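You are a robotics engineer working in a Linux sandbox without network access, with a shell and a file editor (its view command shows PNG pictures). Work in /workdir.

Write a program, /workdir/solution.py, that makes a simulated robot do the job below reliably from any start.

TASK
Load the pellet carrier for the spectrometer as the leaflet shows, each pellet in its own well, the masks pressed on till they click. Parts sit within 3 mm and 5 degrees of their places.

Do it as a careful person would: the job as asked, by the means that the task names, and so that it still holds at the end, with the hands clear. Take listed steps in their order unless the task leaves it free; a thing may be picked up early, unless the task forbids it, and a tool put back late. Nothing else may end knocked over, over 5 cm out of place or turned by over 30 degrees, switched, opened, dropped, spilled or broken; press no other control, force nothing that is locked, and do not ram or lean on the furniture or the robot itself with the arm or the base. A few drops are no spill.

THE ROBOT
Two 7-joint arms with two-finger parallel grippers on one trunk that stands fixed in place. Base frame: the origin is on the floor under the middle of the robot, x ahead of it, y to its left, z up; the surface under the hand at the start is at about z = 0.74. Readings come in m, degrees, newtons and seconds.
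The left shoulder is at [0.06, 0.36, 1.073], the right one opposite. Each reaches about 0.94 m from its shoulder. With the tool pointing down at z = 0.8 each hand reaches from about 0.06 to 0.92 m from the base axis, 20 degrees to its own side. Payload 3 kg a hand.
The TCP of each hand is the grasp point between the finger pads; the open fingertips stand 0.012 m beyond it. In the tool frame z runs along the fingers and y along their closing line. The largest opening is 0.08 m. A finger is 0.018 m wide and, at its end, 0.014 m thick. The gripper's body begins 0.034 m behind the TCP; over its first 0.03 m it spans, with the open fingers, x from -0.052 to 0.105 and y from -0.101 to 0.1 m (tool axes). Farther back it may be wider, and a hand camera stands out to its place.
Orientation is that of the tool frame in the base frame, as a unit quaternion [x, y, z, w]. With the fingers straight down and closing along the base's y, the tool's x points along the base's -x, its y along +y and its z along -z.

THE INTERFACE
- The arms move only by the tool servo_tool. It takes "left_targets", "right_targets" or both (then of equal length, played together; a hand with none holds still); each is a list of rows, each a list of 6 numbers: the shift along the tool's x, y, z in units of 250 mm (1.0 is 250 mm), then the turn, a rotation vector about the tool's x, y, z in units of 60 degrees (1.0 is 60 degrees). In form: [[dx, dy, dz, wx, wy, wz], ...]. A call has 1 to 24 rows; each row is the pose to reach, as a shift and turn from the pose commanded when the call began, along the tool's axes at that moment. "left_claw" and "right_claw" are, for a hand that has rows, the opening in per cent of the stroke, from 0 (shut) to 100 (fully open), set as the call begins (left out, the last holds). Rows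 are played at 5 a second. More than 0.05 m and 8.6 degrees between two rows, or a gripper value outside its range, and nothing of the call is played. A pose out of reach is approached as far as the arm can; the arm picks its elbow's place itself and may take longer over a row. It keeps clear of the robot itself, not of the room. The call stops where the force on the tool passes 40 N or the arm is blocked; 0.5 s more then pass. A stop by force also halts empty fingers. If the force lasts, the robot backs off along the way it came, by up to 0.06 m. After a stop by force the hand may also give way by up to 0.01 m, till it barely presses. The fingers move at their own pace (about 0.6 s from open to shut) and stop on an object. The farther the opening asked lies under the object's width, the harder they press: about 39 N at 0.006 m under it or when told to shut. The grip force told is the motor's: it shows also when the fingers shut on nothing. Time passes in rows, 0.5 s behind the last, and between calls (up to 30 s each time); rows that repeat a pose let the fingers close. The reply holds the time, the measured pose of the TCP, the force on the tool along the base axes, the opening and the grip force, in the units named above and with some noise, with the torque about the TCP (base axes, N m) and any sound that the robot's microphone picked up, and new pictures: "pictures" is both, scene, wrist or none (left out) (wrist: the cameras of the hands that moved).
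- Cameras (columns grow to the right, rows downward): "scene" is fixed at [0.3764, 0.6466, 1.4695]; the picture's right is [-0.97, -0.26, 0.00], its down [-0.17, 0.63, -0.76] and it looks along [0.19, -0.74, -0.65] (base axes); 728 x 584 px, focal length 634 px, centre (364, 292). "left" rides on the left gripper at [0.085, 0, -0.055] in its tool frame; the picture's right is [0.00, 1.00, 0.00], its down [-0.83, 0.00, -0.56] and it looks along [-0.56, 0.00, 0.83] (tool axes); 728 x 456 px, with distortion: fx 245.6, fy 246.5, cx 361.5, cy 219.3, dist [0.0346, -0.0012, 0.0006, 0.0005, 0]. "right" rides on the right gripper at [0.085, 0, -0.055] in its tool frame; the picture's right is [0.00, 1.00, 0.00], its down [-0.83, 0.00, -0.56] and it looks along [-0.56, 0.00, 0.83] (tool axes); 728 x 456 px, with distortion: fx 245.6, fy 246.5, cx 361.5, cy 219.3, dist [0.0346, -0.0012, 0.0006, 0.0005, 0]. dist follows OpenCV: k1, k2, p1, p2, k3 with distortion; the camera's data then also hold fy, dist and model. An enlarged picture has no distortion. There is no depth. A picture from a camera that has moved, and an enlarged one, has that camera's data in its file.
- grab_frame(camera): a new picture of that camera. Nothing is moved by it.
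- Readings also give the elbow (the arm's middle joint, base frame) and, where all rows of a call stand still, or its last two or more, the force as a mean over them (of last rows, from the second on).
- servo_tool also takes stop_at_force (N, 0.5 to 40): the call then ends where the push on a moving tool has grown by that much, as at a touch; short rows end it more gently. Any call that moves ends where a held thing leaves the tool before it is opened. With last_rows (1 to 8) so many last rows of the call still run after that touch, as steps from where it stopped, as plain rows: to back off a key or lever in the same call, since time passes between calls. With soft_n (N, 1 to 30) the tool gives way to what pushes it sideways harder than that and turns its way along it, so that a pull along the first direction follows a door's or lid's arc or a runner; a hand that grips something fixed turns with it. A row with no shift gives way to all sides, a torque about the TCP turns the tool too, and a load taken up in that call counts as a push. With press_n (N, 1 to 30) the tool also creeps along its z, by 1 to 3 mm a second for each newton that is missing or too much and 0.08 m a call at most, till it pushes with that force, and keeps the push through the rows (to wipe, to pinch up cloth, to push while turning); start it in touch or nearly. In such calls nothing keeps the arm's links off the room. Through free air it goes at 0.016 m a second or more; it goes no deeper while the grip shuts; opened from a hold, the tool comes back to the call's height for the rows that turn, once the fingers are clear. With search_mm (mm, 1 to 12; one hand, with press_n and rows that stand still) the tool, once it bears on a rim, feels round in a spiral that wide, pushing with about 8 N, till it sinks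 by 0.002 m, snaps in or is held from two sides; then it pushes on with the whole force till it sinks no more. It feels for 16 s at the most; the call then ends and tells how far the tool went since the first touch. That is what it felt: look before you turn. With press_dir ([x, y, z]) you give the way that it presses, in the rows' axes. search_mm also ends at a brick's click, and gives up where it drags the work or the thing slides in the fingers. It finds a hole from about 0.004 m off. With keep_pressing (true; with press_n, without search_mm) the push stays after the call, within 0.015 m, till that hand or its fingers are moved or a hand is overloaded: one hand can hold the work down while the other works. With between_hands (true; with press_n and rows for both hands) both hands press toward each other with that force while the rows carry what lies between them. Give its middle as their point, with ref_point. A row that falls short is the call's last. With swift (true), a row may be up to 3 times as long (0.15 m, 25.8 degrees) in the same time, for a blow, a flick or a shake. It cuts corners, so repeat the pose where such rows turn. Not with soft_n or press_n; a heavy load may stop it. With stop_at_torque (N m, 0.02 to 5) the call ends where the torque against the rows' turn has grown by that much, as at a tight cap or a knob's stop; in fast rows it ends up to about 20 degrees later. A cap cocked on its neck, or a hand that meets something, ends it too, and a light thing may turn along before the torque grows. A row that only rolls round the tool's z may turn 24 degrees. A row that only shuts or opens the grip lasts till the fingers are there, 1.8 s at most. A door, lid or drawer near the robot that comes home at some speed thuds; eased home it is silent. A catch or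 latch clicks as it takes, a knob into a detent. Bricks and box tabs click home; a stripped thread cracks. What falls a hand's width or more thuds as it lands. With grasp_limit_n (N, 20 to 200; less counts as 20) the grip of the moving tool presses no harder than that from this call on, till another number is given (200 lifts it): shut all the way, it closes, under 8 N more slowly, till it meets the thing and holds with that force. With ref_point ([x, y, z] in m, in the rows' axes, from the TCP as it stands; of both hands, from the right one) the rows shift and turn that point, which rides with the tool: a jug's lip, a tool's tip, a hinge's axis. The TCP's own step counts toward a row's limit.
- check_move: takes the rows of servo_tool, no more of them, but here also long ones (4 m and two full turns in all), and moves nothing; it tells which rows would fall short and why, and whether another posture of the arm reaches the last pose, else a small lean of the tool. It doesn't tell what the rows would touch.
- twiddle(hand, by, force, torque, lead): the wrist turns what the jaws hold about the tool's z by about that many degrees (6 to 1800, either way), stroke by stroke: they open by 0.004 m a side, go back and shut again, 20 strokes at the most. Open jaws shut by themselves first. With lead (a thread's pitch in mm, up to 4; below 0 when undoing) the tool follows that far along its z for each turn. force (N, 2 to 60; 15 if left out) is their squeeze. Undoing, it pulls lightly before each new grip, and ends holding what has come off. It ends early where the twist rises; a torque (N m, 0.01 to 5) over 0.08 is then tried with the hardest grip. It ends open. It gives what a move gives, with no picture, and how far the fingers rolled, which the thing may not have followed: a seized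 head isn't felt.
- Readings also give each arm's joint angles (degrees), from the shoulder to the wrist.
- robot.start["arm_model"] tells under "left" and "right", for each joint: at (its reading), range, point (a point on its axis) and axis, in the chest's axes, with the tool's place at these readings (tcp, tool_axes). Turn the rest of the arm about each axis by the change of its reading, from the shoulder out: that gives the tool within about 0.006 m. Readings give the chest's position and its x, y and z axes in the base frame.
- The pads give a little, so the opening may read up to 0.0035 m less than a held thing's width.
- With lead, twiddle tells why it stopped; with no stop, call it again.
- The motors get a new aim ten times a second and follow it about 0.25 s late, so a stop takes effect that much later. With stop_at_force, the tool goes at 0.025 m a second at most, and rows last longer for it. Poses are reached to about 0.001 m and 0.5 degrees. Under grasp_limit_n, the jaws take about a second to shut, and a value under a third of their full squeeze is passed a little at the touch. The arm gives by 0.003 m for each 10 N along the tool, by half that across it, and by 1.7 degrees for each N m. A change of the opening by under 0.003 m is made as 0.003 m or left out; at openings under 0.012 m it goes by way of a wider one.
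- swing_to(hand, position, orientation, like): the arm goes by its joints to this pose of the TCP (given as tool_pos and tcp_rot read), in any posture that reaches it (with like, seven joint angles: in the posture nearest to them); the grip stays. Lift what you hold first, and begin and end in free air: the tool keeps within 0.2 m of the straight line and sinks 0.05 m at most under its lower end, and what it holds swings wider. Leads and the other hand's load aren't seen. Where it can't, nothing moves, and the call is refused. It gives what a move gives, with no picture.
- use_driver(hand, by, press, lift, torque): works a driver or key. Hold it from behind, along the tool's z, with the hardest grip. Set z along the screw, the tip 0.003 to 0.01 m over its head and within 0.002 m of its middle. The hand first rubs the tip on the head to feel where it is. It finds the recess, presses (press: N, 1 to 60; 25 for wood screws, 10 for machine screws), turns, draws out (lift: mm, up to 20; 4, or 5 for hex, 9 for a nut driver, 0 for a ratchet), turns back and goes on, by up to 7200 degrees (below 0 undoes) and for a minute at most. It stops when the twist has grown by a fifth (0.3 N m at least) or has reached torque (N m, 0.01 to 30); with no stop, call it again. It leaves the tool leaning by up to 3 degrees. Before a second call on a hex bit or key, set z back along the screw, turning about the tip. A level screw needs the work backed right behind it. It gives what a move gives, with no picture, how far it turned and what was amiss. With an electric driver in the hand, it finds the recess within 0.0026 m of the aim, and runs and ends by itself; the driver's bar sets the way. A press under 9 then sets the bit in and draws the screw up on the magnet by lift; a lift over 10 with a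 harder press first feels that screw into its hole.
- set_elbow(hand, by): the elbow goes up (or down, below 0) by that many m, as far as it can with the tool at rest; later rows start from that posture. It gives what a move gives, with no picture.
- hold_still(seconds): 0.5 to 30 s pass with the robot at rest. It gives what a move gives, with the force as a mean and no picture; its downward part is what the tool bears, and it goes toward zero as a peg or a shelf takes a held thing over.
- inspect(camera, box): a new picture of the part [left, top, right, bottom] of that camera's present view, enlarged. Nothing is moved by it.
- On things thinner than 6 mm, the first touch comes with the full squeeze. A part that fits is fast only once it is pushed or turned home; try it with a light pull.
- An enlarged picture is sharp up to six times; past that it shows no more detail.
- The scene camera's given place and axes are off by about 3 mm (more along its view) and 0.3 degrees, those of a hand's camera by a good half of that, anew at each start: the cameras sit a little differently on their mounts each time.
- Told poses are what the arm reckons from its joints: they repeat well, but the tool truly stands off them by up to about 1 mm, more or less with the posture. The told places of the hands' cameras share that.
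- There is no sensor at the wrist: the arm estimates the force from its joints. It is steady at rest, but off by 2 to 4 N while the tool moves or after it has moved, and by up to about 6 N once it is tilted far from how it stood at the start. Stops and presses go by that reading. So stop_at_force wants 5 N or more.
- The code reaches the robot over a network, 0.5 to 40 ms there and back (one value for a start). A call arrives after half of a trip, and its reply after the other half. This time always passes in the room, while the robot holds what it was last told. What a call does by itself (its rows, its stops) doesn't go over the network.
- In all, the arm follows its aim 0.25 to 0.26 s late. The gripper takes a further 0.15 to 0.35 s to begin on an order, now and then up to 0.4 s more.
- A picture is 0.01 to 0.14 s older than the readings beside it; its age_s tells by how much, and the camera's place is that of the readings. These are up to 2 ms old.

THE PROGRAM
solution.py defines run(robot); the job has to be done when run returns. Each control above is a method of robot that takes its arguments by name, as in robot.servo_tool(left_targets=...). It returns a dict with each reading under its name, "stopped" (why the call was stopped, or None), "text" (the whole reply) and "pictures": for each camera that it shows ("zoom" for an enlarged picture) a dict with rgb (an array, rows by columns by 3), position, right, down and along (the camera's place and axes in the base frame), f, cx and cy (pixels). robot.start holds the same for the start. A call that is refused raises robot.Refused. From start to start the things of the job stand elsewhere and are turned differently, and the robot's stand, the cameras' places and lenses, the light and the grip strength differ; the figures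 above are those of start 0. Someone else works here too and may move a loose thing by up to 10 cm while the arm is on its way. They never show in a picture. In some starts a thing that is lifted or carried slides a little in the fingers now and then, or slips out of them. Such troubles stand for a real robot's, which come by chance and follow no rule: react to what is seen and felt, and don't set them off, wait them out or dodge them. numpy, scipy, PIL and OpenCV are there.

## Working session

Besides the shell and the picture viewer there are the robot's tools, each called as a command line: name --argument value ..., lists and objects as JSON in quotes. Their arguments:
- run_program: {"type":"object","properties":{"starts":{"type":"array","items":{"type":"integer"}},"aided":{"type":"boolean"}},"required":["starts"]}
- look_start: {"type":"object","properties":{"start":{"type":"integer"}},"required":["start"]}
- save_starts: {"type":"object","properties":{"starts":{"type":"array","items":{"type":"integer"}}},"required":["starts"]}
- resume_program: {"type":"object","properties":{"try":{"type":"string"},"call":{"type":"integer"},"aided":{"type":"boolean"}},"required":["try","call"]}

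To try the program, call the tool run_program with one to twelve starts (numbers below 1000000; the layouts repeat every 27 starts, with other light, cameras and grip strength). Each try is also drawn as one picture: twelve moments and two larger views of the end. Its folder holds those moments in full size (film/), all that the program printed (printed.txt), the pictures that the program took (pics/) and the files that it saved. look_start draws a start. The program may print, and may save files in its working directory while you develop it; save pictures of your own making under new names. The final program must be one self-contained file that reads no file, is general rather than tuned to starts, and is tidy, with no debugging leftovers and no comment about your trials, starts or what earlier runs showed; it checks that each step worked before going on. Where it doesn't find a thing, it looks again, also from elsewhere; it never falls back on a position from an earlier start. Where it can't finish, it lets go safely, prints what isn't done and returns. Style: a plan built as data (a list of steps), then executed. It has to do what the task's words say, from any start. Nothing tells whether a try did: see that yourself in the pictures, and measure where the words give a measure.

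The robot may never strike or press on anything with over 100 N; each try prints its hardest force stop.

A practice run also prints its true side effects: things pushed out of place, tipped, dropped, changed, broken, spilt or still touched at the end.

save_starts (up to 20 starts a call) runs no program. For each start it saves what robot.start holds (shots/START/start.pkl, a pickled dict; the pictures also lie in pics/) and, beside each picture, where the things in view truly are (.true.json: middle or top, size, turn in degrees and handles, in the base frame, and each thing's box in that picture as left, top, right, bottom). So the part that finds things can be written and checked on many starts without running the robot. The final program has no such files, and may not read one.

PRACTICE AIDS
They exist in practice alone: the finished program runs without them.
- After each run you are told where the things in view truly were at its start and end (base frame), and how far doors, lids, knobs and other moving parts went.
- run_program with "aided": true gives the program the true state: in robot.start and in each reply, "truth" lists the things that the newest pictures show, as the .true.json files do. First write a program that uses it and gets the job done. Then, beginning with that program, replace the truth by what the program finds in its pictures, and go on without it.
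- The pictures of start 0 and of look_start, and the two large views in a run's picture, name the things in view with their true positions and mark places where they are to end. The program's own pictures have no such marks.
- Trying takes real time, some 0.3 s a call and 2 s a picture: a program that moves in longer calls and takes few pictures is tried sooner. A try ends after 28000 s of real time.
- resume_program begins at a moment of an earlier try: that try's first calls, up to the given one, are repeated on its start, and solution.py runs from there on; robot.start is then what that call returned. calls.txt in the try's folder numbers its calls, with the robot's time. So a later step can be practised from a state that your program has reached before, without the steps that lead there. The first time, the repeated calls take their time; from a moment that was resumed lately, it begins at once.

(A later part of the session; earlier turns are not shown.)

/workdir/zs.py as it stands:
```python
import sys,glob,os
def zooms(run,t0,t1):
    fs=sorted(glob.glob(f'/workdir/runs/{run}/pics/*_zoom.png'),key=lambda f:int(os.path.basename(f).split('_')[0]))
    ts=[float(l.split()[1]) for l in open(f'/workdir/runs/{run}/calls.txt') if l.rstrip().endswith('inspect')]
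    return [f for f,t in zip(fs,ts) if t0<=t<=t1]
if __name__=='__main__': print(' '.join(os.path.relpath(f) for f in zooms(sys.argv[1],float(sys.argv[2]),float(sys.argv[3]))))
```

```bash
cd /workdir && cat src/d_hand.py src/e_plan.py
```

```text
# ----------------------------------------------------------------- the hands

STROKE = 80 * MM
FINGERTIP, FINGER_HALF_WIDTH = 12 * MM, 9 * MM
FINGER_BOX = np.array([(-10, 0.5, -40), (10, 24, 12)]) * MM
ARM_SPAN, WRIST_OFFSET, TOOL_LENGTH = 0.719, 0.088, 0.207
TRAVEL, SURVEY_HEIGHT = 0.09, 0.29
GUARD_N = 8
# How far the arm's aim runs ahead of the tool for each newton that it presses with.
GIVE = 0.45 * MM
# The joint angles at rest: the elbow up and every joint far from its ends.
REST_JOINTS = [-40, -15, 0, 145, 0, 52, -40]


def lattice(xs, ys, zs):
    return np.array(list(product(xs, ys, zs)), float) * MM


# Points on the gripper's body, the box at its back, its camera and the wrist, in the tool frame.
HAND_BODY = np.concatenate([
    lattice((-19, 0, 19), np.linspace(-102, 102, 21), [-35]),
    lattice((-22, 22), np.linspace(-104, 104, 15), (-60, -85, -112)),
    lattice((-54, -38), (-17, 0, 17), (-45, -65, -85)),
    lattice((73, 93), (-17, 0, 17), [-50]), lattice((50, 80, 109), (-17, 17), (-68, -86)),
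    circles([(0.046, -0.108), (0.093, -0.135), (0.06, -0.18), (0.06, -0.25)], 16)[0]])
WRIST_BALL = circles([(0.02, -0.06), (0.045, -0.045), (0.062, -0.01)], 10)[0]


def finger_points(opening):
    """Points on both fingers, which thicken towards the body, in the tool frame."""
    return np.concatenate([
        lattice((-9.5, 0, 9.5), side * (opening / MM / 2 + np.array([0, 0.5, 1]) * (17 - z / 4)), [z])
        for side, z in product((1, -1), (12, 4, -4, -12, -20, -28))])


@dataclass
class Pose:
    """The TCP's place. At yaw 0 the camera is on the robot's side; a tilt raises the camera."""
    position: np.ndarray
    yaw: float
    tilt: float = 0.0

    @cached_property
    def axes(self):
        return Rotation.from_euler("yz", [180 + self.tilt, self.yaw], degrees=True).as_matrix()

    @property
    def camera_side(self):
        return -heading(self.yaw)

    @property
    def tip_drop(self):
        """How far the fingertips' lowest corner lies under the TCP."""
        tilt = np.radians(self.tilt)
        return FINGERTIP * np.cos(tilt) + FINGER_HALF_WIDTH * abs(np.sin(tilt))

    def at(self, height):
        return replace(self, position=at_height(self.position, height))

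    def moved(self, shift):
        return replace(self, position=self.position + shift)

    def steps_to(self, other, stride):
        """The poses on the straight way to another pose, which is the last of them."""
        shift, yaw, tilt = other.position - self.position, other.yaw - self.yaw, other.tilt - self.tilt
        count = int(max(norm(shift) / stride, np.hypot(yaw, tilt) / 7.5)) + 1
        return [Pose(self.position + k * shift, self.yaw + k * yaw, self.tilt + k * tilt)
                for k in np.arange(1, count + 1) / count]


class Hand:
    """One arm with its gripper and camera."""

    def __init__(self, robot, side):
        start = robot.start
        self.robot, self.side = robot, side
        self.sign = 1 if side == "left" else -1
        self.shoulder = (np.array(start["chest position"])
                         + np.array(start["arm_model"][side]["point"][1]) @ np.array(start["chest axes"]))
        self.rest = Pose(at_height([0.40, self.sign * 0.64], SURVEY_HEIGHT), 0.0)
        self.held, self.clicked = None, False
        self.note(start)
        self.lens = start["pictures"][side]
        self.eye = (self.lens["position"] - self.pose.position) @ self.axes
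        self.eye_axes = np.array([self.lens[k] for k in ("right", "down", "along")]) @ self.axes
        self.mount, self.calibrated = np.zeros(6), False
        self.grey = None

    def note(self, reply):
        """Take in the readings of a reply; the last joint tells how far the yaw has wound."""
        position = np.array(reply[self.side + "_tool_pos"])
        self.axes = Rotation.from_quat(reply[self.side + "_tcp_rot"]).as_matrix()
        wound = self.outward(position) + self.sign * reply[self.side + "_joint angles"][-1]
        self.pose = Pose(position, wound + wrapped(bearing(self.axes[:, 1]) - 90 - wound),
                         np.degrees(np.arctan2(self.axes[2, 0], -self.axes[2, 2])))
        self.gap = reply[self.side + "_finger_gap"]
        self.pushing = reply[self.side + "_ft_force"][2]
        self.stopped = reply.get("stopped")
        self.clicked |= any(sound in str(reply.get("heard")) for sound in ("snap", "click"))

    @property
    def resting(self):
        return apart(self.pose.position, self.rest.position) < 0.02

    def outward(self, point):
        return bearing(point - self.shoulder)

    def turn(self, pose):
        """The yaw of a pose against the arm's direction, counted alike for both arms."""
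        return self.sign * (pose.yaw - self.outward(pose.position))

    def wrist(self, pose):
        """The middle of the wrist, which stands off the tool's axis towards the shoulder."""
        along = pose.axes[:, 2]
        flange = pose.position - TOOL_LENGTH * along
        back = np.cross(along, np.cross(self.shoulder - flange, along))
        return flange + WRIST_OFFSET * back / norm(back)

    def spare_reach(self, pose):
        """How much farther the arm could stretch; below zero where the pose is out of its range."""
        least = -207 if pose.tilt > 20 else -198
        if not least < self.turn(pose) < 102:
            return -1.0
        stretch = norm(self.wrist(pose) - self.shoulder)
        return min(ARM_SPAN - stretch, stretch - 0.22 - 0.0045 * abs(pose.tilt))

    def body(self, pose):
        """Points on the hand and the wrist at this pose."""
        return np.concatenate([pose.position + HAND_BODY @ pose.axes.T, self.wrist(pose) + WRIST_BALL])

    def play(self, poses, opening=None, **options):
        """Play poses as the rows of one call; True if it got to the last of them."""
        rows = [np.r_[(pose.position - self.pose.position) @ self.axes / 0.25,
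                      Rotation.from_matrix(self.axes.T @ pose.axes).as_rotvec(degrees=True) / 60].tolist()
                for pose in poses]
        if opening is not None:
            options[self.side + "_claw"] = float(np.clip(100 * opening / STROKE, 0, 100))
        self.note(self.robot.servo_tool(**{self.side + "_targets": rows}, **options))
        if self.held and self.gap < 2 * self.held.shape.radius - 8 * MM:
            raise Setback(f"the {self.held.shape.name} has slipped out of the fingers")
        askew = Rotation.from_matrix(self.axes.T @ poses[-1].axes).magnitude()
        return not self.stopped and norm(self.pose.position - poses[-1].position) < 6 * MM and askew < np.radians(3)

    def follow(self, *waypoints, stride=0.04, opening=None, **options):
        """Go straight from one waypoint to the next and settle; True if it got there."""
        poses = [pose for start, end in zip((self.pose, *waypoints), waypoints)
                 for pose in start.steps_to(end, stride)] + [waypoints[-1]]
        return all(self.play(self.pose.steps_to(poses[k], 0.045) + poses[k + 1:k + 20], opening, **options)
                   for k in range(0, len(poses), 20))

    def swing_to_rest(self):
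        """Go to the resting pose by the joints, which brings the elbow back up."""
        self.note(self.robot.swing_to(hand=self.side, position=self.rest.position.tolist(), like=REST_JOINTS,
                                      orientation=Rotation.from_matrix(self.rest.axes).as_quat().tolist()))

    def feel(self, *waypoints, stride=5 * MM):
        """Like follow, but slowly, and stopping at a touch."""
        return self.follow(*waypoints, stride=stride, stop_at_force=GUARD_N)

    def push(self, force, **options):
        """Press down with this force; then ease off, so that the hand stays put when it lets go."""
        self.play([self.pose] * 8, press_n=force, **options)
        for _ in range(3):
            if self.pushing > 5:
                self.play([self.pose.moved(GIVE * self.pushing * UP)] * 2)

    def set_fingers(self, opening):
        """Open or shut the fingers where the hand is, and wait till they stand."""
        self.play([self.pose] * 2, opening)
        for _ in range(4):
            before = self.gap
            self.play([self.pose])
            if abs(self.gap - before) < 0.7 * MM:
                break

    def grips(self, shape):
        return abs(self.gap - 2 * shape.radius + MM) < 2.5 * MM

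    def take(self, part):
        """Note that the fingers have shut on this part, which centres it between them."""
        normal = unit(self.axes.T @ part.facing(-self.axes[:, 2]).axes[:, 2] * [1, 0, 1])
        middle = (part.middle - self.pose.position) @ self.axes * [1, 0, 1]
        axes = np.array([np.cross([0, -1, 0], normal), [0, -1, 0], normal]).T
        self.held = replace(part, foot=middle - part.shape.height / 2 * normal, axes=axes)
        self.clicked = False

    def to_tool(self, part):
        return replace(part, foot=(part.foot - self.pose.position) @ self.axes, axes=self.axes.T @ part.axes)

    def to_base(self, part):
        return replace(part, foot=self.pose.position + self.axes @ part.foot, axes=self.axes @ part.axes)

    def view(self, box):
        """An enlarged picture of this part of the camera's view."""
        picture = self.robot.inspect(camera=self.side, box=[int(round(edge)) for edge in box])
        position, axes, gap = self.pose.position, self.axes, self.gap

        def hides(points, eye):
            rays = (np.linspace(points, eye, 60) - position) @ axes
            rays[..., 1] = np.abs(rays[..., 1]) - gap / 2
            return (box_distance(rays, *FINGER_BOX) < 0).any(axis=0)

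        return View(picture["pictures"]["zoom"], self.mount, hides, self.grey)

    def look_around(self):
        """The middle of the camera's view, clear of the fingers."""
        rows, columns = self.lens["rgb"].shape[:2]
        return self.view([0.187 * columns, 0, 0.813 * columns, 0.625 * rows])

    def look_at(self, point, radius):
        x, y, depth = self.eye_axes @ ((point - self.pose.position) @ self.axes - self.eye)
        ray = np.array([x, y]) / depth
        middle = [self.lens["cx"], self.lens["cy"]] + self.lens["f"] * ray * (1 + self.lens["dist"][0] * ray @ ray)
        half = self.lens["f"] * radius / depth * np.sqrt(1 + ray @ ray) * np.array([1.6, 1.0])
        size = self.lens["rgb"].shape[1::-1]
        return self.view([*np.clip(middle - half, 0, size), *np.clip(middle + half, 0, size)])

    def calibrate(self, views, sighted):
        """Set the camera's mount so that all views put the sighted thing in one place; the misfit."""
        seen = [view.axes @ (part.top - view.origin) for view, part in zip(views, sighted)]
        top = at_height(np.mean([part.top for part in sighted], axis=0), sighted[0].shape.height)

        def misfits(trial):
            errors = [trial[:3] / (2 * MM), trial[3:6] / np.radians(0.2), trial[8:] / MM]
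            for view, point in zip(views, seen):
                view.remount(trial[:6])
                told = view.axes @ (top + trial[6:] - view.origin)
                errors += [(told[:2] / told[2] * point[2] - point[:2]) / (0.2 * MM),
                           [(norm(told) - norm(point)) / (0.4 * MM)]]
            return np.concatenate(errors)

        result = least_squares(misfits, np.zeros(9), x_scale=MM)
        self.mount = result.x[:6]
        return float(np.abs(result.fun).max())


# ------------------------------------------------------------------ planning

# How high over a part's foot the fingertips grip it, so that they stay clear when it is loaded.
TIP_HEIGHT = {HOLDER: 13.5 * MM, SPACER: 10 * MM, PELLET: 7 * MM, MASK: 4 * MM}
# Tilts of the tool, each with the turns from the arm's direction at which it gives more reach.
TILTS = {0: range(-195, 100, 10),
         **{tilt: range(-205, -120, 5) for tilt in (15, 25, 35, 43, 50)},
         **{tilt: range(-70, 71, 10) for tilt in (-15, -25, -32)}}
ANY_TURN = range(-190, 86, 5)
PLAY = 8 * MM
LOOK_BACK = 35 * MM
# Nothing is set down nearer to the robot than this, for the table ends there.
NEAR_EDGE = 0.40
# The kind given to a part that has fallen and is to be stood on the table before it is used.
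STRAY = "stray"


def upright_tilt(axis):
    """The tool's tilt at which a part stands upright whose axis is this in the tool frame."""
    return np.degrees(np.arctan2(axis[0], -axis[2]))


def laying_tilt(axis):
    """The tilt to set such a part down with, upright or else on its side, and the lean that is left."""
    upright = upright_tilt(axis)
    for lean in (0, 90, -90):
        if -47 < wrapped(upright + lean) < 65:
            tilt = np.clip(wrapped(upright + lean), min(TILTS), max(TILTS))
            return tilt, abs(wrapped(tilt - upright))
    return 0.0, abs(upright)


@dataclass
class Grasp:
    """A way to take a part. `aside` (-1, 0, 1) sets the wide open hand off to one side; `raised` up."""
    hand: Hand
    yaw: float
    tilt: float
    aside: int = 0
    raised: float = 0.0
    risk: float = 0.0

    def opening(self, part):
        return STROKE if self.aside else 2 * (part.shape.radius + PLAY)

    def pose(self, part):
        pose, shape = Pose(part.middle, self.yaw, self.tilt), part.shape
        tip = TIP_HEIGHT[shape] / 2 + MM if self.tilt else TIP_HEIGHT[shape]
        under_middle = shape.height / 2 - tip + 6 * MM * np.sin(np.radians(part.lean)) - self.raised
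        short = 9 * MM * np.sin(np.radians(self.tilt))
        beside = self.aside * (STROKE / 2 - shape.radius - 4 * MM)
        return pose.moved((pose.tip_drop - under_middle) * UP - short * pose.camera_side + beside * pose.axes[:, 1])


def viewpoint(point, yaw):
    """The pose from which the camera sees this point past whatever the fingers hold."""
    return Pose(at_height(point, TRAVEL) + LOOK_BACK * heading(yaw), yaw)


def loading_pose(held, foot, yaw):
    """The pose at which a held part stands upright with its foot at this point."""
    pose = Pose(foot, yaw, upright_tilt(held.axes[:, 2]))
    return pose.moved(-pose.axes @ held.foot)


def laying_pose(held, spot, yaw):
    """The pose at which a held part, or else a fingertip, comes to the table at this spot."""
    pose = Pose(spot, yaw, laying_tilt(held.axes[:, 2])[0])
    rise = abs(pose.axes[2] @ held.axes[:, 2])
    middle = held.shape.height / 2 * rise + held.shape.radius * np.sqrt(max(0, 1 - rise ** 2))
    pose = pose.moved(middle * UP - pose.axes @ held.middle)
    return pose.at(max(pose.position[2] - TABLE_Z, pose.tip_drop + 1.5 * MM))


class Bench:
    """What is known to be on the table, and the grasps and ways that it leaves free."""

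    def __init__(self):
        self.carrier = None
        self.leaflets = []
        self.loose = []
        self.loaded = {well: [] for well in WELLS}
        self.failed = []

    def seat(self, shape, well):
        """A shape at its place in a well."""
        return Placed(shape, self.carrier.wells[well] + SEAT[shape] * UP)

    def stack(self, well):
        """The well and the parts in it, from the bottom up."""
        return [self.seat(shape, well) for shape in (WELL, *self.loaded[well])]

    def locate(self, views, well):
        """Measure a well anew by its uppermost part, then more finely by its holder; False if unseen."""
        for level, shift in ((len(self.loaded[well]), (10, 10, 3)), (min(1, len(self.loaded[well])), (1.2, 1.2, 2.5))):
            stack = self.stack(well)
            found = fit(views, stack.pop(level), shift, others=stack)
            if found.support < LEAST_SUPPORT:
                return False
            self.carrier.wells[well] = at_height(found.foot, 0)
        return True

    def distance(self, points, but=None):
        """How near these points come to anything on the table."""
        parts = self.loose + [part for well in WELLS for part in self.stack(well)[1:]]
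        low = points[points[:, 2] < TABLE_Z + 0.09]
        nearest = [thing.distance(points).min() for thing in (self.carrier, *self.leaflets)]
        return min(nearest + [part.distance(low).min(initial=1.0) for part in parts if part is not but])

    def room(self, hand, pose, opening, but=None):
        """The least distance between the hand at this pose and anything else."""
        body = hand.body(pose)
        fingers = pose.position + finger_points(opening) @ pose.axes.T
        return min(self.distance(np.concatenate([body, fingers]), but), body[:, 2].min() - TABLE_Z + 2 * MM)

    def rate(self, part, grasp):
        """How risky a grasp is; infinite where it can't be done."""
        hand, pose = grasp.hand, grasp.pose(part)
        axis = pose.axes.T @ part.facing(-pose.axes[:, 2]).axes[:, 2]
        lean = laying_tilt(axis)[1]
        spare = min(hand.spare_reach(pose), hand.spare_reach(pose.at(TRAVEL)))
        if spare < MM or abs(axis[1]) > 0.25 or lean > max(15, part.lean - 50):
            return np.inf
        room = self.room(hand, pose, grasp.opening(part))
        if part.kind == STRAY:
            room = min(room, self.room(hand, pose, 2 * part.shape.radius, part) + 5 * MM)
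        if room < -3 * MM:
            return np.inf
        tried = sum(8 + 24 * (hand is other and abs(pose.yaw - bad.yaw) < 12 and abs(pose.tilt - bad.tilt) < 5)
                    for other, bad in self.failed if apart(pose.position, bad.position) < 12 * MM)
        awkward = (0.2 * abs(grasp.tilt) + 0.01 * abs(hand.turn(pose) + 90) + 3 * grasp.raised / MM
                   + 50 * abs(axis[1]) + 0.5 * abs(wrapped(2 * lean) / 2 if lean < 45 else lean - 90))
        return 4 * max(0, PLAY - room) / MM + max(0, 14 - spare / MM) + awkward + tried

    def grasps(self, part, hands, tilts, offsets=((0, 0),)):
        """The grasps that reach a part, the safest first."""
        found = []
        for hand, tilt, offset in product(hands, tilts, offsets):
            for turn in sorted({*ANY_TURN, *TILTS[tilt]}) if part.lean > 8 else TILTS[tilt]:
                grasp = Grasp(hand, hand.outward(part.foot) + hand.sign * turn, tilt, *offset)
                grasp.risk = self.rate(part, grasp)
                found += [grasp] if grasp.risk < np.inf else []
        return sorted(found, key=lambda grasp: grasp.risk)

    def best_grasp(self, part, hands):
        """The safest grasp, upright if that is safe enough; or None."""
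        found = []
        last_resorts = [(1, 0), (-1, 0)] + [(0, 2.5 * MM)] * (part.kind == STRAY)
        for tilts, offsets, good in (([0], [(0, 0)], 3), (TILTS, [(0, 0)], 22), (TILTS, last_resorts, 0)):
            found = sorted(found + self.grasps(part, hands, tilts, offsets), key=lambda grasp: grasp.risk)
            if found and found[0].risk < good:
                break
        return found[0] if found else None

    def loading_yaw(self, hand, well):
        """The yaw, with the fingers across the carrier, at which a hand loads a well; or None."""
        place = self.carrier.wells[well]
        for turn, half_turns in product((0, 15, -15, 30, -30), range(-2, 3)):
            yaw = bearing(self.carrier.along) + 180 * half_turns + turn
            poses = (Pose(at_height(place, 0.035), yaw), viewpoint(place, yaw))
            if (min(hand.spare_reach(pose) for pose in poses) > 12 * MM
                    and self.room(hand, poses[1], STROKE) > PLAY):
                return yaw
        return None

    def free_spots(self, hand, loaders):
        """Places, nearest first, where a hand can put its part down for a loader; with its pose there."""
        shape, here = hand.held.shape, hand.pose
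        tilt, lean = laying_tilt(hand.held.axes[:, 2])
        turns = {*ANY_TURN, *TILTS[min(TILTS, key=lambda listed: abs(listed - tilt))]}
        clear, farthest = (22 * MM, 0.76) if lean < 45 else (45 * MM, 0.6)
        spots = [self.carrier.middle + [x, y, 0]
                 for x, y in product(np.arange(-0.22, 0.17, 0.02), np.arange(-0.3, 0.31, 0.02))]
        for spot in sorted(spots, key=lambda spot: apart(spot, here.position)):
            if (spot[0] < NEAR_EDGE or all(apart(spot, loader.shoulder) > farthest for loader in loaders)
                    or self.distance(spot[None] + 10 * MM * UP) < shape.radius + clear):
                continue
            there = Placed(shape, spot, kind=hand.held.kind)
            take = self.grasps(there, loaders, [0])
            yaws = [hand.outward(spot) + hand.sign * turn for turn in turns] if take and take[0].risk < 4 else []
            for yaw in sorted(yaws, key=lambda yaw: abs(yaw - here.yaw)):
                pose = laying_pose(hand.held, spot, yaw)
                if (min(hand.spare_reach(pose), hand.spare_reach(pose.at(TRAVEL))) > 10 * MM
                        and self.room(hand, pose, 2 * (shape.radius + PLAY)) > 5 * MM):
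                    yield there, pose
                    break

    def lookouts(self, hand, place):
        """Poses from which a hand sees a place from several sides, drawn back where they must be."""
        poses = []
        for turn in (80, -10, -100, -190):
            yaw = hand.outward(place) + hand.sign * turn
            options = [Pose(at_height(place, 0.15) - [back, 0, 0], yaw) for back in (0, 0.04, 0.08, 0.12)]
            poses += [pose for pose in options
                      if hand.spare_reach(pose) > 10 * MM and self.room(hand, pose, STROKE) > 2 * PLAY][:1]
        return poses

    def route(self, hand, goal):
        """Waypoints to a pose: straight if that is clear, else drawing back at either end."""
        start = hand.pose

        def margin(pose):
            return min(self.room(hand, pose, STROKE) - PLAY, hand.spare_reach(pose) - 5 * MM, 0)

        def worst(waypoints):
            return min(margin(pose) for a, b in zip((start, *waypoints), waypoints)
                       for pose in a.steps_to(b, 0.02))

        enough = min(margin(start), margin(goal)) - MM
        routes = []
        for first, last in sorted(product((0, 0.06, 0.12, 0.2), repeat=2), key=sum):
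            bends = [pose.moved([-back, 0, 0]) for pose, back in ((start, first), (goal, last)) if back]
            routes.append((worst([*bends, goal]), [*bends, goal]))
            if routes[-1][0] >= enough:
                break
        return max(routes, key=lambda route: route[0])[1]
```

```bash
cd /workdir && cat src/f_job.py
```

```text
# ------------------------------------------------------------------- the job

@dataclass
class Step:
    """Put a part of this kind into this well."""
    shape: Shape
    kind: str
    well: int

    def __str__(self):
        name = f"{self.kind} pellet" if self.shape is PELLET else self.kind
        return f"{name} in well {self.well}"


PLAN = [
    *(Step(HOLDER, "holder", well) for well in WELLS),
    *(Step(SPACER, "spacer", well) for well in WELLS),
    *(Step(PELLET, colour, well) for colour, well in zip(PELLET_ORDER, WELLS)),
    *(Step(MASK, "mask", well) for well in WELLS),
]

SURVEY_STOPS = {"left": [(0.42, 0.33), (0.42, 0.05), (0.68, 0.05), (0.68, 0.33)],
                "right": [(0.42, -0.45), (0.42, -0.2), (0.68, -0.2), (0.68, -0.45)]}
SURVEY_SHIFTS = [(0, 0), (-0.04, 0.06), (0.03, -0.06)]
SEARCH_N, PRESS_N = 10, (20, 25, 30)
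ATTEMPTS = 12


class Job:
    """Carries out a plan. `doubts` are the places where a part was lost or did not sit as it should."""

    def __init__(self, robot, plan):
        self.hands = [Hand(robot, "left"), Hand(robot, "right")]
        self.mishaps = (Setback, robot.Refused)
        self.bench = Bench()
        self.pending = list(plan)
        self.doubts = []
        self.clicked = set()
        self.shaken = True

    # Moving about

    def go(self, hand, goal, opening=None):
        waypoints = self.bench.route(hand, goal) if self.bench.carrier else [goal]
        if not hand.follow(*waypoints, opening=opening):
            raise Setback(f"the {hand.side} hand did not get to its goal ({hand.stopped or 'it fell short'})")

    def travel(self, hand, goal, opening=None):
        """Bring a hand to a pose above the things, with the other hand out of its way."""
        for other in self.hands:
            if other is not hand:
                self.park(other)
        self.go(hand, goal, opening)

    def rise(self, hand):
        """Straight up to the travelling height."""
        for _ in range(3):
            if hand.pose.position[2] < TABLE_Z + TRAVEL - 5 * MM:
                hand.follow(hand.pose.at(TRAVEL), stride=0.02)

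    def park(self, hand):
        """Take an empty hand up and aside, and from there by its joints to its rest."""
        if not hand.resting:
            self.rise(hand)
            aside = Pose(at_height([0.54, hand.sign * 0.46], SURVEY_HEIGHT), 0.0)
            hand.follow(*self.bench.route(hand, aside) if self.bench.carrier else [aside], opening=STROKE)
            if hand.pose.position[2] < TABLE_Z + TRAVEL + 0.08:
                raise Setback(f"the {hand.side} hand did not get clear of the table")
            hand.swing_to_rest()

    # Looking

    def sight(self, hand, guess, shift, turn=(0, 0), others=()):
        """Where a thing is that should be within `shift` mm and `turn` degrees of a guess; or None."""
        found = fit([hand.look_at(guess.middle, guess.shape.radius + 0.018)], guess, shift, turn, others)
        return found if found.support > LEAST_SUPPORT else None

    def sight_held(self, hand):
        """Measure anew how the held part sits in the fingers; it is returned in the base frame."""
        found = hand.grips(hand.held.shape) and self.sight(hand, hand.to_base(hand.held), (7, 1, 12), (2, 16))
        if not found:
            raise Setback(f"the {hand.held.shape.name} is not in the fingers as it was taken")
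        hand.held = hand.to_tool(found)
        return found

    def calibrate(self, hand):
        """Find how the camera sits on the hand, by looking at one empty well from four sides."""
        foot = min(self.bench.carrier.wells.values(), key=lambda foot: apart(foot, hand.shoulder))
        well, views, sighted = Placed(WELL, foot), [], []
        for turn in (80, -10, -100, -190):
            self.travel(hand, viewpoint(foot, hand.outward(foot) + hand.sign * turn), STROKE)
            views.append(hand.look_at(well.top, 0.045))
            sighted.append(fit(views[-1:], well, (13, 13, 8)))
            if sighted[-1].support < LEAST_SUPPORT:
                raise Setback("the well to calibrate on is not where it was")
        if hand.calibrate(views, sighted) > 5:
            raise Setback("the views of the well do not agree")
        hand.calibrated = True

    def survey(self, shift):
        """Pictures of the whole table."""
        views = []
        for hand in self.hands:
            own = []
            for stop in SURVEY_STOPS[hand.side]:
                self.travel(hand, Pose(at_height(np.add(stop, shift), SURVEY_HEIGHT), 0.0), STROKE)
                own.append(hand.look_around())
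            hand.grey = table_grey(own)
            for view in own:
                view.grey = hand.grey
            views += own
        return views

    def missing(self):
        """The kinds of part that are still needed but not known to stand on the table."""
        return Counter(step.kind for step in self.pending) - Counter(part.kind for part in self.bench.loose)

    def take_stock(self):
        """Find everything anew, from other places too if need be; it ends early at a fallen part."""
        bench, views = self.bench, []
        for shift in SURVEY_SHIFTS:
            views += self.survey(shift)
            carrier = find_carrier(views)
            if carrier is None:
                continue
            before, bench.carrier = bench.loose, carrier
            bench.leaflets = find_leaflets(views, carrier) or bench.leaflets
            bench.loose = find_parts(views, carrier, bench.leaflets)
            for hand in self.hands:
                if not hand.calibrated:
                    self.calibrate(hand)
            for place in self.places_to_search(views):
                if self.search(place, before):
                    return
            if bench.leaflets and not self.missing():
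                return
        if bench.carrier is None:
            raise Setback("the carrier is nowhere to be seen")

    def places_to_search(self, views):
        """The places in doubt, then, while a part is missing, others where it may lie."""
        bench = self.bench
        last = self.doubts[-1] if self.doubts else bench.carrier.middle
        while self.doubts:
            yield self.doubts.pop()
        if self.missing():
            places = [bench.carrier.wells[well] for well in (1, 3, 5)] + unexplained(views, bench.carrier, bench.distance)
            for place in sorted(places, key=lambda place: apart(place, last))[:8]:
                if self.missing():
                    yield place

    def search(self, place, before):
        """Look closely at a place. True if a fallen part lies there, which is added to the loose ones."""
        bench, place = self.bench, at_height(place, 0.025)
        hand, poses = max(((hand, bench.lookouts(hand, place)) for hand in self.hands),
                          key=lambda option: len(option[1]) - apart(option[0].shoulder, place))
        views = []
        for pose in poses:
            self.travel(hand, pose, STROKE)
            views.append(hand.look_at(place, SEARCH_RADIUS))
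        if len(views) < 2:
            return False
        near = [part for part in bench.loose if apart(part.foot, place) < SEARCH_RADIUS - 0.015]
        checked = [confirm(views, part, 6, SURE_SUPPORT) for part in near]
        bench.loose = [part for part in bench.loose + checked if part and part not in near]
        for well, foot in list(bench.carrier.wells.items()):
            if apart(foot, place) < SEARCH_RADIUS:
                bench.locate(views, well)
        while part := self.find_missing(views, place):
            if is_seated(part, Placed(part.shape, at_height(part.foot, 0))):
                bench.loose.append(replace(part, axes=np.eye(3)))
            elif not self.count_in(part):
                covered = [old for old in before if old.kind != STRAY and apart(old.foot, part.foot) < 0.06
                           and all(apart(old.foot, new.foot) > 0.02 for new in bench.loose)]
                bench.loose += [replace(old, kind="covered") for old in covered if not sunk_into(old, [part])]
                bench.loose.append(replace(part, kind=STRAY))
                self.doubts.append(place)
                return True
        return False

    def find_missing(self, views, place):
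        """The missing part that these views show best, or None."""
        bench, missing = self.bench, self.missing()
        known = [part for part in bench.loose + [part for well in WELLS for part in bench.stack(well)]
                 if apart(part.foot, place) < SEARCH_RADIUS + 0.07]
        shapes = [shape for shape in PARTS if any(step.shape is shape and missing[step.kind] for step in self.pending)]
        found = [replace(part, kind=tumbled_kind(views, part))
                 for shape in shapes for part in find_tumbled(views, shape, place, known)
                 if part.support > SURE_SUPPORT and all(sheet.distance(part.middle) > 0 for sheet in bench.leaflets)]
        return max((part for part in found if missing[part.kind]), key=lambda part: part.support, default=None)

    def count_in(self, part):
        """If a part that was found lies in a place meant for it, finish its step there."""
        for step in self.pending:
            if step.kind == part.kind and self.is_due(step) and is_seated(part, self.bench.seat(step.shape, step.well)):
                if step.shape is MASK and step.well not in self.clicked:
                    self.press_lying(part, step.well)
                self.finish(step)
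                return True
        return False

    # Handling

    def choose(self, kind, loaders):
        """A part of this kind and the grasp for it; parts that a loader can take upright come first."""
        bench, options = self.bench, []
        for part in bench.loose:
            for hands in (loaders, self.hands) if part.kind == kind else ():
                grasp = bench.best_grasp(part, hands)
                if grasp:
                    direct = grasp.hand in loaders and grasp.tilt == 0
                    ahead = (part.foot - bench.carrier.middle) @ bench.carrier.along
                    options.append((grasp.risk + 12 * (not direct) + 10 * ahead + grasp.hand.resting, part, grasp))
        if not options:
            raise Setback(f"no {kind} part is in sight and in reach")
        return min(options, key=lambda option: option[0])[1:]

    def look_again(self, hand, part, shift):
        """Check that a part on the table stands within `shift` mm of its place, and measure it anew."""
        if part.kind != STRAY:
            found = confirm([hand.look_at(part.middle, part.shape.radius + 0.018)], part, shift + 2, LEAST_SUPPORT)
            if found is None or apart(found.foot, part.foot) > shift * MM:
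                raise Setback(f"the {part.shape.name} is not where it was")
            part.foot = found.foot

    def grip(self, part, grasp):
        """Shut the fingers on a part, where it lies."""
        hand, name = grasp.hand, part.shape.name
        self.bench.failed.append((hand, grasp.pose(part)))
        self.doubts.append(part.middle)
        self.travel(hand, grasp.pose(part).at(TRAVEL), grasp.opening(part))
        self.look_again(hand, part, 9)
        pose = grasp.pose(part)
        if not hand.feel(pose.at(TRAVEL - 0.01), pose) or norm(hand.pose.position - pose.position) > 2.5 * MM:
            raise Setback(f"the fingers did not get down round the {name}")
        self.look_again(hand, part, 3)
        hand.set_fingers(0.0)
        if not hand.grips(part.shape):
            hand.set_fingers(grasp.opening(part))
            raise Setback(f"the fingers did not shut on the {name}'s width")
        self.bench.failed.pop()
        self.doubts.pop()
        hand.take(part)

    def pick(self, part, grasp):
        self.grip(part, grasp)
        self.bench.loose.remove(part)
        self.rise(grasp.hand)

    def release(self, hand):
        part, hand.held = hand.held, None
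        hand.set_fingers(2 * (part.shape.radius + 5 * MM))
        self.rise(hand)

    def set_down(self, hand, loaders):
        """Put the held part on a free spot of the table, within easy reach of a loader."""
        for there, pose in islice(self.bench.free_spots(hand, loaders), 4):
            self.travel(hand, pose.at(TRAVEL))
            hand.feel(pose.moved(12 * MM * UP)) and hand.feel(pose, stride=2.5 * MM)
            if hand.pose.position[2] < pose.position[2] + 13 * MM:
                self.bench.loose.append(there)
                return self.release(hand)
            self.bench.loose.append(replace(there, kind="obstacle"))
            self.rise(hand)
        raise Setback("there is no free spot on the table")

    def lower_into(self, hand, step, yaw):
        """Measure the well and the held part, and bring the part down; True if it went in."""
        bench, shape = self.bench, step.shape
        foot = bench.carrier.wells[step.well]
        self.travel(hand, viewpoint(foot, yaw))
        if not bench.locate([hand.look_at(at_height(foot, 0.025), 0.048)], step.well):
            raise Setback(f"well {step.well} is not where it was")
        stack, seat = bench.stack(step.well), bench.seat(shape, step.well).foot
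        mouth = max(part.top[2] for part in stack)
        rim = stack[0 if shape in (HOLDER, MASK) else 1].top[2]
        above = loading_pose(hand.held, np.r_[seat[:2], mouth + 15 * MM], yaw)
        if not hand.feel(above.at(TRAVEL - 0.005), above):
            return False
        self.sight_held(hand)
        pose = loading_pose(hand.held, seat, yaw)
        short = max(0, rim + MM + pose.tip_drop - pose.position[2])
        if abs(pose.tilt) > 8 or seat[2] + short > mouth - 4 * MM:
            raise Setback(f"the {shape.name} has slid too far in the fingers")
        pose = pose.moved(short * UP)
        hand.feel(pose.at(hand.pose.position[2] - TABLE_Z - 3 * MM), pose, stride=2 * MM)
        if abs(hand.to_base(hand.held).foot[2] - stack[0 if shape is HOLDER else 1].top[2]) < 3 * MM:
            hand.push(SEARCH_N, search_mm=2)
        found = self.sight_held(hand)
        return (found.foot[2] < min(mouth - 3 * MM, seat[2] + short + 4 * MM)
                and found.lean < 5 and apart(found.foot, seat) < 2.5 * MM)

    def load(self, hand, step, yaw):
        """Put the held part into its well, and see that it has seated."""
        bench = self.bench
        for _ in range(2):
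            if self.lower_into(hand, step, yaw):
                break
            self.rise(hand)
        else:
            self.doubts.append(bench.carrier.wells[step.well])
            raise Setback(f"the {step.shape.name} did not go into its place")
        seat = bench.seat(step.shape, step.well)
        self.doubts.append(seat.foot)
        if step.shape is MASK:
            self.press(hand, step.well)
        else:
            self.release(hand)
        self.travel(hand, viewpoint(seat.foot, yaw))
        found = self.sight(hand, seat, (3, 3, 8), (10, 10), bench.stack(step.well))
        if found is None or not is_seated(found, seat):
            raise Setback(f"the {step.shape.name} has not seated")
        self.doubts.pop()
        self.finish(step)

    def press(self, hand, well):
        """Press the held mask down, harder each time, till it is heard to click; then let it go."""
        for force in PRESS_N:
            if not hand.clicked:
                hand.push(force)
        self.release(hand)
        if not hand.clicked:
            raise Setback("the mask did not click")
        self.clicked.add(well)

    def press_lying(self, mask, well):
        """Press on a mask that lies on its pellet already."""
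        grasp = self.bench.best_grasp(mask, self.hands)
        if grasp is None or grasp.tilt:
            raise Setback("the mask can't be reached from above")
        self.grip(replace(mask, kind=STRAY), grasp)
        self.press(grasp.hand, well)

    # Working through the plan

    def is_due(self, step):
        """Whether all that goes under this step's part is in its well."""
        return len(self.bench.loaded[step.well]) == PARTS.index(step.shape)

    def finish(self, step):
        self.bench.loaded[step.well].append(step.shape)
        self.pending.remove(step)

    def empty_hands(self):
        """Put down what a hand still holds, and note where one has lost its part."""
        for hand in self.hands:
            part, hand.held = hand.held, None
            if part:
                hand.set_fingers(0.0)
                if hand.gap > 2 * part.shape.radius - 8 * MM:
                    hand.held = part
                    self.rise(hand)
                    self.set_down(hand, [hand])
                else:
                    self.doubts.append(hand.pose.position)
            self.rise(hand)

    def advance(self, step):
        """One move towards a step: clear a fallen part away, bring its part nearer, or load it."""
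        yaws = {hand: self.bench.loading_yaw(hand, step.well) for hand in self.hands}
        loaders = [hand for hand in self.hands if yaws[hand] is not None]
        stray = any(part.kind == STRAY for part in self.bench.loose)
        part, grasp = self.choose(STRAY if stray else step.kind, loaders)
        self.pick(part, grasp)
        if stray:
            self.set_down(grasp.hand, self.hands)
            self.doubts.append(self.bench.loose[-1].foot)
            self.shaken = True
        elif grasp.tilt or grasp.hand not in loaders:
            self.set_down(grasp.hand, loaders)
        else:
            self.load(grasp.hand, step, yaws[grasp.hand])

    def accomplish(self, step):
        """Work on a step, taking stock after each setback, till it is done or proves hopeless."""
        for _ in range(ATTEMPTS):
            try:
                if self.shaken:
                    self.empty_hands()
                    self.take_stock()
                    self.shaken = False
                if step not in self.pending or not any(part.kind in (step.kind, STRAY) for part in self.bench.loose):
                    return
                self.advance(step)
            except self.mishaps as mishap:
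                print(f"{step}: {mishap}")
                self.shaken = True

    def carry_out(self):
        """Do the steps in their order, leaving a well alone once one of its steps has failed."""
        undone = []
        while self.pending:
            step = self.pending[0]
            self.accomplish(step)
            if step in self.pending:
                undone += [other for other in self.pending if other.well == step.well]
                self.pending = [other for other in self.pending if other.well != step.well]
        return undone

    def clear_hands(self):
        """Let go of everything and take both hands away."""
        for action in (self.empty_hands, *(partial(self.park, hand) for hand in self.hands)):
            try:
                action()
            except self.mishaps as mishap:
                print(f"while clearing the hands: {mishap}")


def run(robot):
    job = Job(robot, PLAN)
    undone = job.carry_out()
    job.clear_hands()
    print("Not done: " + ", ".join(map(str, undone)) if undone else "The carrier is loaded.")
```

```bash
cd /workdir; cat cs.py; cat t23.py t24.py; cat mkcases.py; ls cases | wc -l; ls runs | tail -20
```

```text
from dev import *
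from zs import zooms
import pickle
SH={s.name:s for s in PARTS}
def mkview(f,mount,grey,gap=0.08):
    p=pic(f); r,d,a=(np.array(p[k]) for k in ('right','down','along'))
    axes=np.array([-0.829*d-0.559*a,r,-0.559*d+0.829*a]).T; position=np.array(p['position'])-axes@[0.085,0,-0.055]
    def hides(points,eye):
        rays=(np.linspace(points,eye,60)-position)@axes; rays[...,1]=np.abs(rays[...,1])-gap/2
        return (box_distance(rays,*FINGER_BOX)<0).any(axis=0)
    return View(p,mount,hides,grey)
def cases():
    out=[]
    for f in sorted(glob.glob('cases/*.pkl')): out+=pickle.load(open(f,'rb'))
    for f in sorted(glob.glob('runs/*/flips.pkl')):
        run=f.split('/')[1]
        for d in pickle.load(open(f,'rb')):
            out.append(dict(d,run=run,t=d['t0'],files=zooms(run,d['t0']+0.7,d['t1']+0.6),missing={d['label'].split()[0]:1},loaded={w:[] for w in WELLS},res=d['label']))
    return out
def setup(c):
    vs=[mkview(f,c['mount'],c['grey']) for f in c['files']]; place=at_height(c['place'],0.025)
    job=Job.__new__(Job); b=job.bench=Bench(); b.carrier=Carrier(dict(c['wells']))
    b.loaded={w:[SH[n] for n in v] for w,v in c['loaded'].items()}
    b.loose=[Placed(SH[n],f,kind='x') for n,f in c['loose']]
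    near=[p for p in b.loose if apart(p.foot,place)<SEARCH_RADIUS-0.015]; checked=[confirm(vs,p,6,SURE_SUPPORT) for p in near]
    b.loose=[p for p in b.loose if p not in near]+[p for p in checked if p]
    for w,foot in list(b.carrier.wells.items()):
        if apart(foot,place)<SEARCH_RADIUS: b.locate(vs,w)
    known=[p for p in b.loose+[p for w in WELLS for p in b.stack(w)] if apart(p.foot,place)<SEARCH_RADIUS+0.07]
    return vs,place,job,known,checked
mm=lambda p:np.round((p-[0,0,TABLE_Z])*1e3).astype(int).tolist()
import os; os.environ['OMP_NUM_THREADS']='1'; os.environ['OPENBLAS_NUM_THREADS']='1'
from cs import *
from multiprocessing import Pool
cv2.setNumThreads(0)
C=cases(); ALL=len(sys.argv)>1
def one(i):
    c=C[i]; vs,place,job,known,ch=setup(c); out=[]
    shapes={SH.get(k,PELLET) for k in c['missing']}
    if not shapes: shapes={PARTS[min(3,sum(map(len,c['loaded'].values()))//5)]}
    for sh in PARTS if ALL else shapes:
        for p in sorted(find_tumbled(vs,sh,place,known),key=lambda p:-p.support)[:4]:
            k=tumbled_kind(vs,p)
            if k in (*PELLET_ORDER,*SH): out.append((p.support,sh.name,0,mm(p.middle),round(p.lean),k,sh in shapes))
    return i,sorted(out,reverse=True),[(p.shape.name,round(p.support,2)) for p in ch if p]
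if __name__=='__main__':
    R=Pool(2).map(one,range(len(C)),1); pickle.dump(R,open('t23.pkl','wb'))
from cs import *
import re,ast
C=cases(); R=pickle.load(open('t23.pkl','rb')); good=[];neg=[]
for i,out,ch in R:
    c=C[i]; best=[o for o in out if o[6]][:1]; m=re.search(r'(\[.*\]) lean (\d+)',c['res'] or '')
    if m and best and norm(np.array(ast.literal_eval(m[1]))-best[0][3])<3: good.append((round(best[0][0],2),best[0][1][0])); continue
    if not c['res'] and (not best or best[0][0]<0.36): neg.append(round(best[0][0],2) if best else 0); continue
    print(i,c['run'],c['t'],c['missing'],c['res'],'->',*['| %.2f %s %d %s %d %s'%o[:6] for o in [o for o in out if o[6]][:1]])
print('good',len(good),sorted(good)[:12]); print('neg',len(neg),sorted(neg)[-10:])
a=[x for r in R for x in r[2]]
for n in SH: print(n,sorted(s for k,s in a if k==n)[:14],len([1 for k,s in a if k==n]))
# rebuild the inputs of each close search of a run from its log and pictures -> cases/RUN.pkl
from dev import *
from zs import zooms
import re,ast,pickle
from multiprocessing import Pool
def one(run):
    L=open(f'runs/{run}/log.txt').read().split('\n'); mount={'l':np.zeros(6),'r':np.zeros(6)}; loaded={w:[] for w in WELLS}; out=[]; seen=Counter()
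    allz=zooms(run,0,1e9); ts=[float(l.split()[1]) for l in open(f'runs/{run}/calls.txt') if l.rstrip().endswith('inspect')]
    bench=None
    for i,l in enumerate(L):
        if not l.strip(): continue
        t=float(l[:7])
        if m:=re.search(r'calib (\w)\w+ (\[.*?\]) (\[.*?\])',l): mount[m[1]]=np.r_[np.array(ast.literal_eval(m[2]))*MM,np.radians(ast.literal_eval(m[3]))]
        if m:=re.search(r'finish (.*) in well (\d)',l): loaded[int(m[2])].append(m[1].split()[-1])
        if ' found ' in l: tf=t; bench=None
        if m:=re.search(r'search (\[.*?\]) missing (.*)',l):
            place=np.array(ast.literal_eval(m[1]))*MM+[0,0,TABLE_Z]; missing=ast.literal_eval(m[2])
            key=(tuple(np.round(place[:2]/0.03)),str(missing),sum(map(len,loaded.values()))); seen[key]+=1
            gos=[]
            for x in L[i+1:i+12]:
                if '   go ' in x: gos.append(x)
                elif not re.search(r'   c\d+ ',x): break
            if seen[key]>1 and not any('count_in' in x for x in L[i:i+25]) or len(gos)<2: continue
            side=gos[0].split()[2]; tg=[float(x[:7]) for x in gos]
            fs=[f for f,tz in zip(allz,ts) if tg[0]-0.3<=tz<=tg[-1]+0.6]
            if bench is None:
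                sv=[f for f,tz in zip(allz,ts) if tz<=tf+0.3][-8:]
                vs=[View(pic(f),mount['l' if k<4 else 'r']) for k,f in enumerate(sv)]
                grey={'l':table_grey(vs[:4]),'r':table_grey(vs[4:])}
                for k,v in enumerate(vs): v.grey=grey['l' if k<4 else 'r']
                c=find_carrier(vs)
                if c is None: continue
                bench=(c.wells,[(p.shape.name,p.foot) for p in find_parts(vs,c,find_leaflets(vs,c))])
            res=None
            for x in L[i+1:i+40]:
                if ' search ' in x or 'take_stock' in x or 'advance' in x: break
                if 'count_in' in x: res=x.split('count_in ')[1]; break
            out.append(dict(run=run,t=t,files=fs,mount=mount[side],grey=grey[side],place=place,missing=missing,wells=dict(bench[0]),loose=bench[1],loaded={w:list(v) for w,v in loaded.items()},res=res))
    pickle.dump(out,open(f'cases/{run}.pkl','wb')); return run,len(out)
if __name__=='__main__':
    os.makedirs('cases',exist_ok=True); print(Pool(2).map(one,sys.argv[1:],1))
8
013_start1
013_start10
013_start2
014_start3
014_start4
014_start7
014_start8
015_start0
016_start11
016_start9
017_start12
017_start13
017_start27
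017_start28
019_start5
019_start6
020_start31
020_start38
020_start54
020_start63
```

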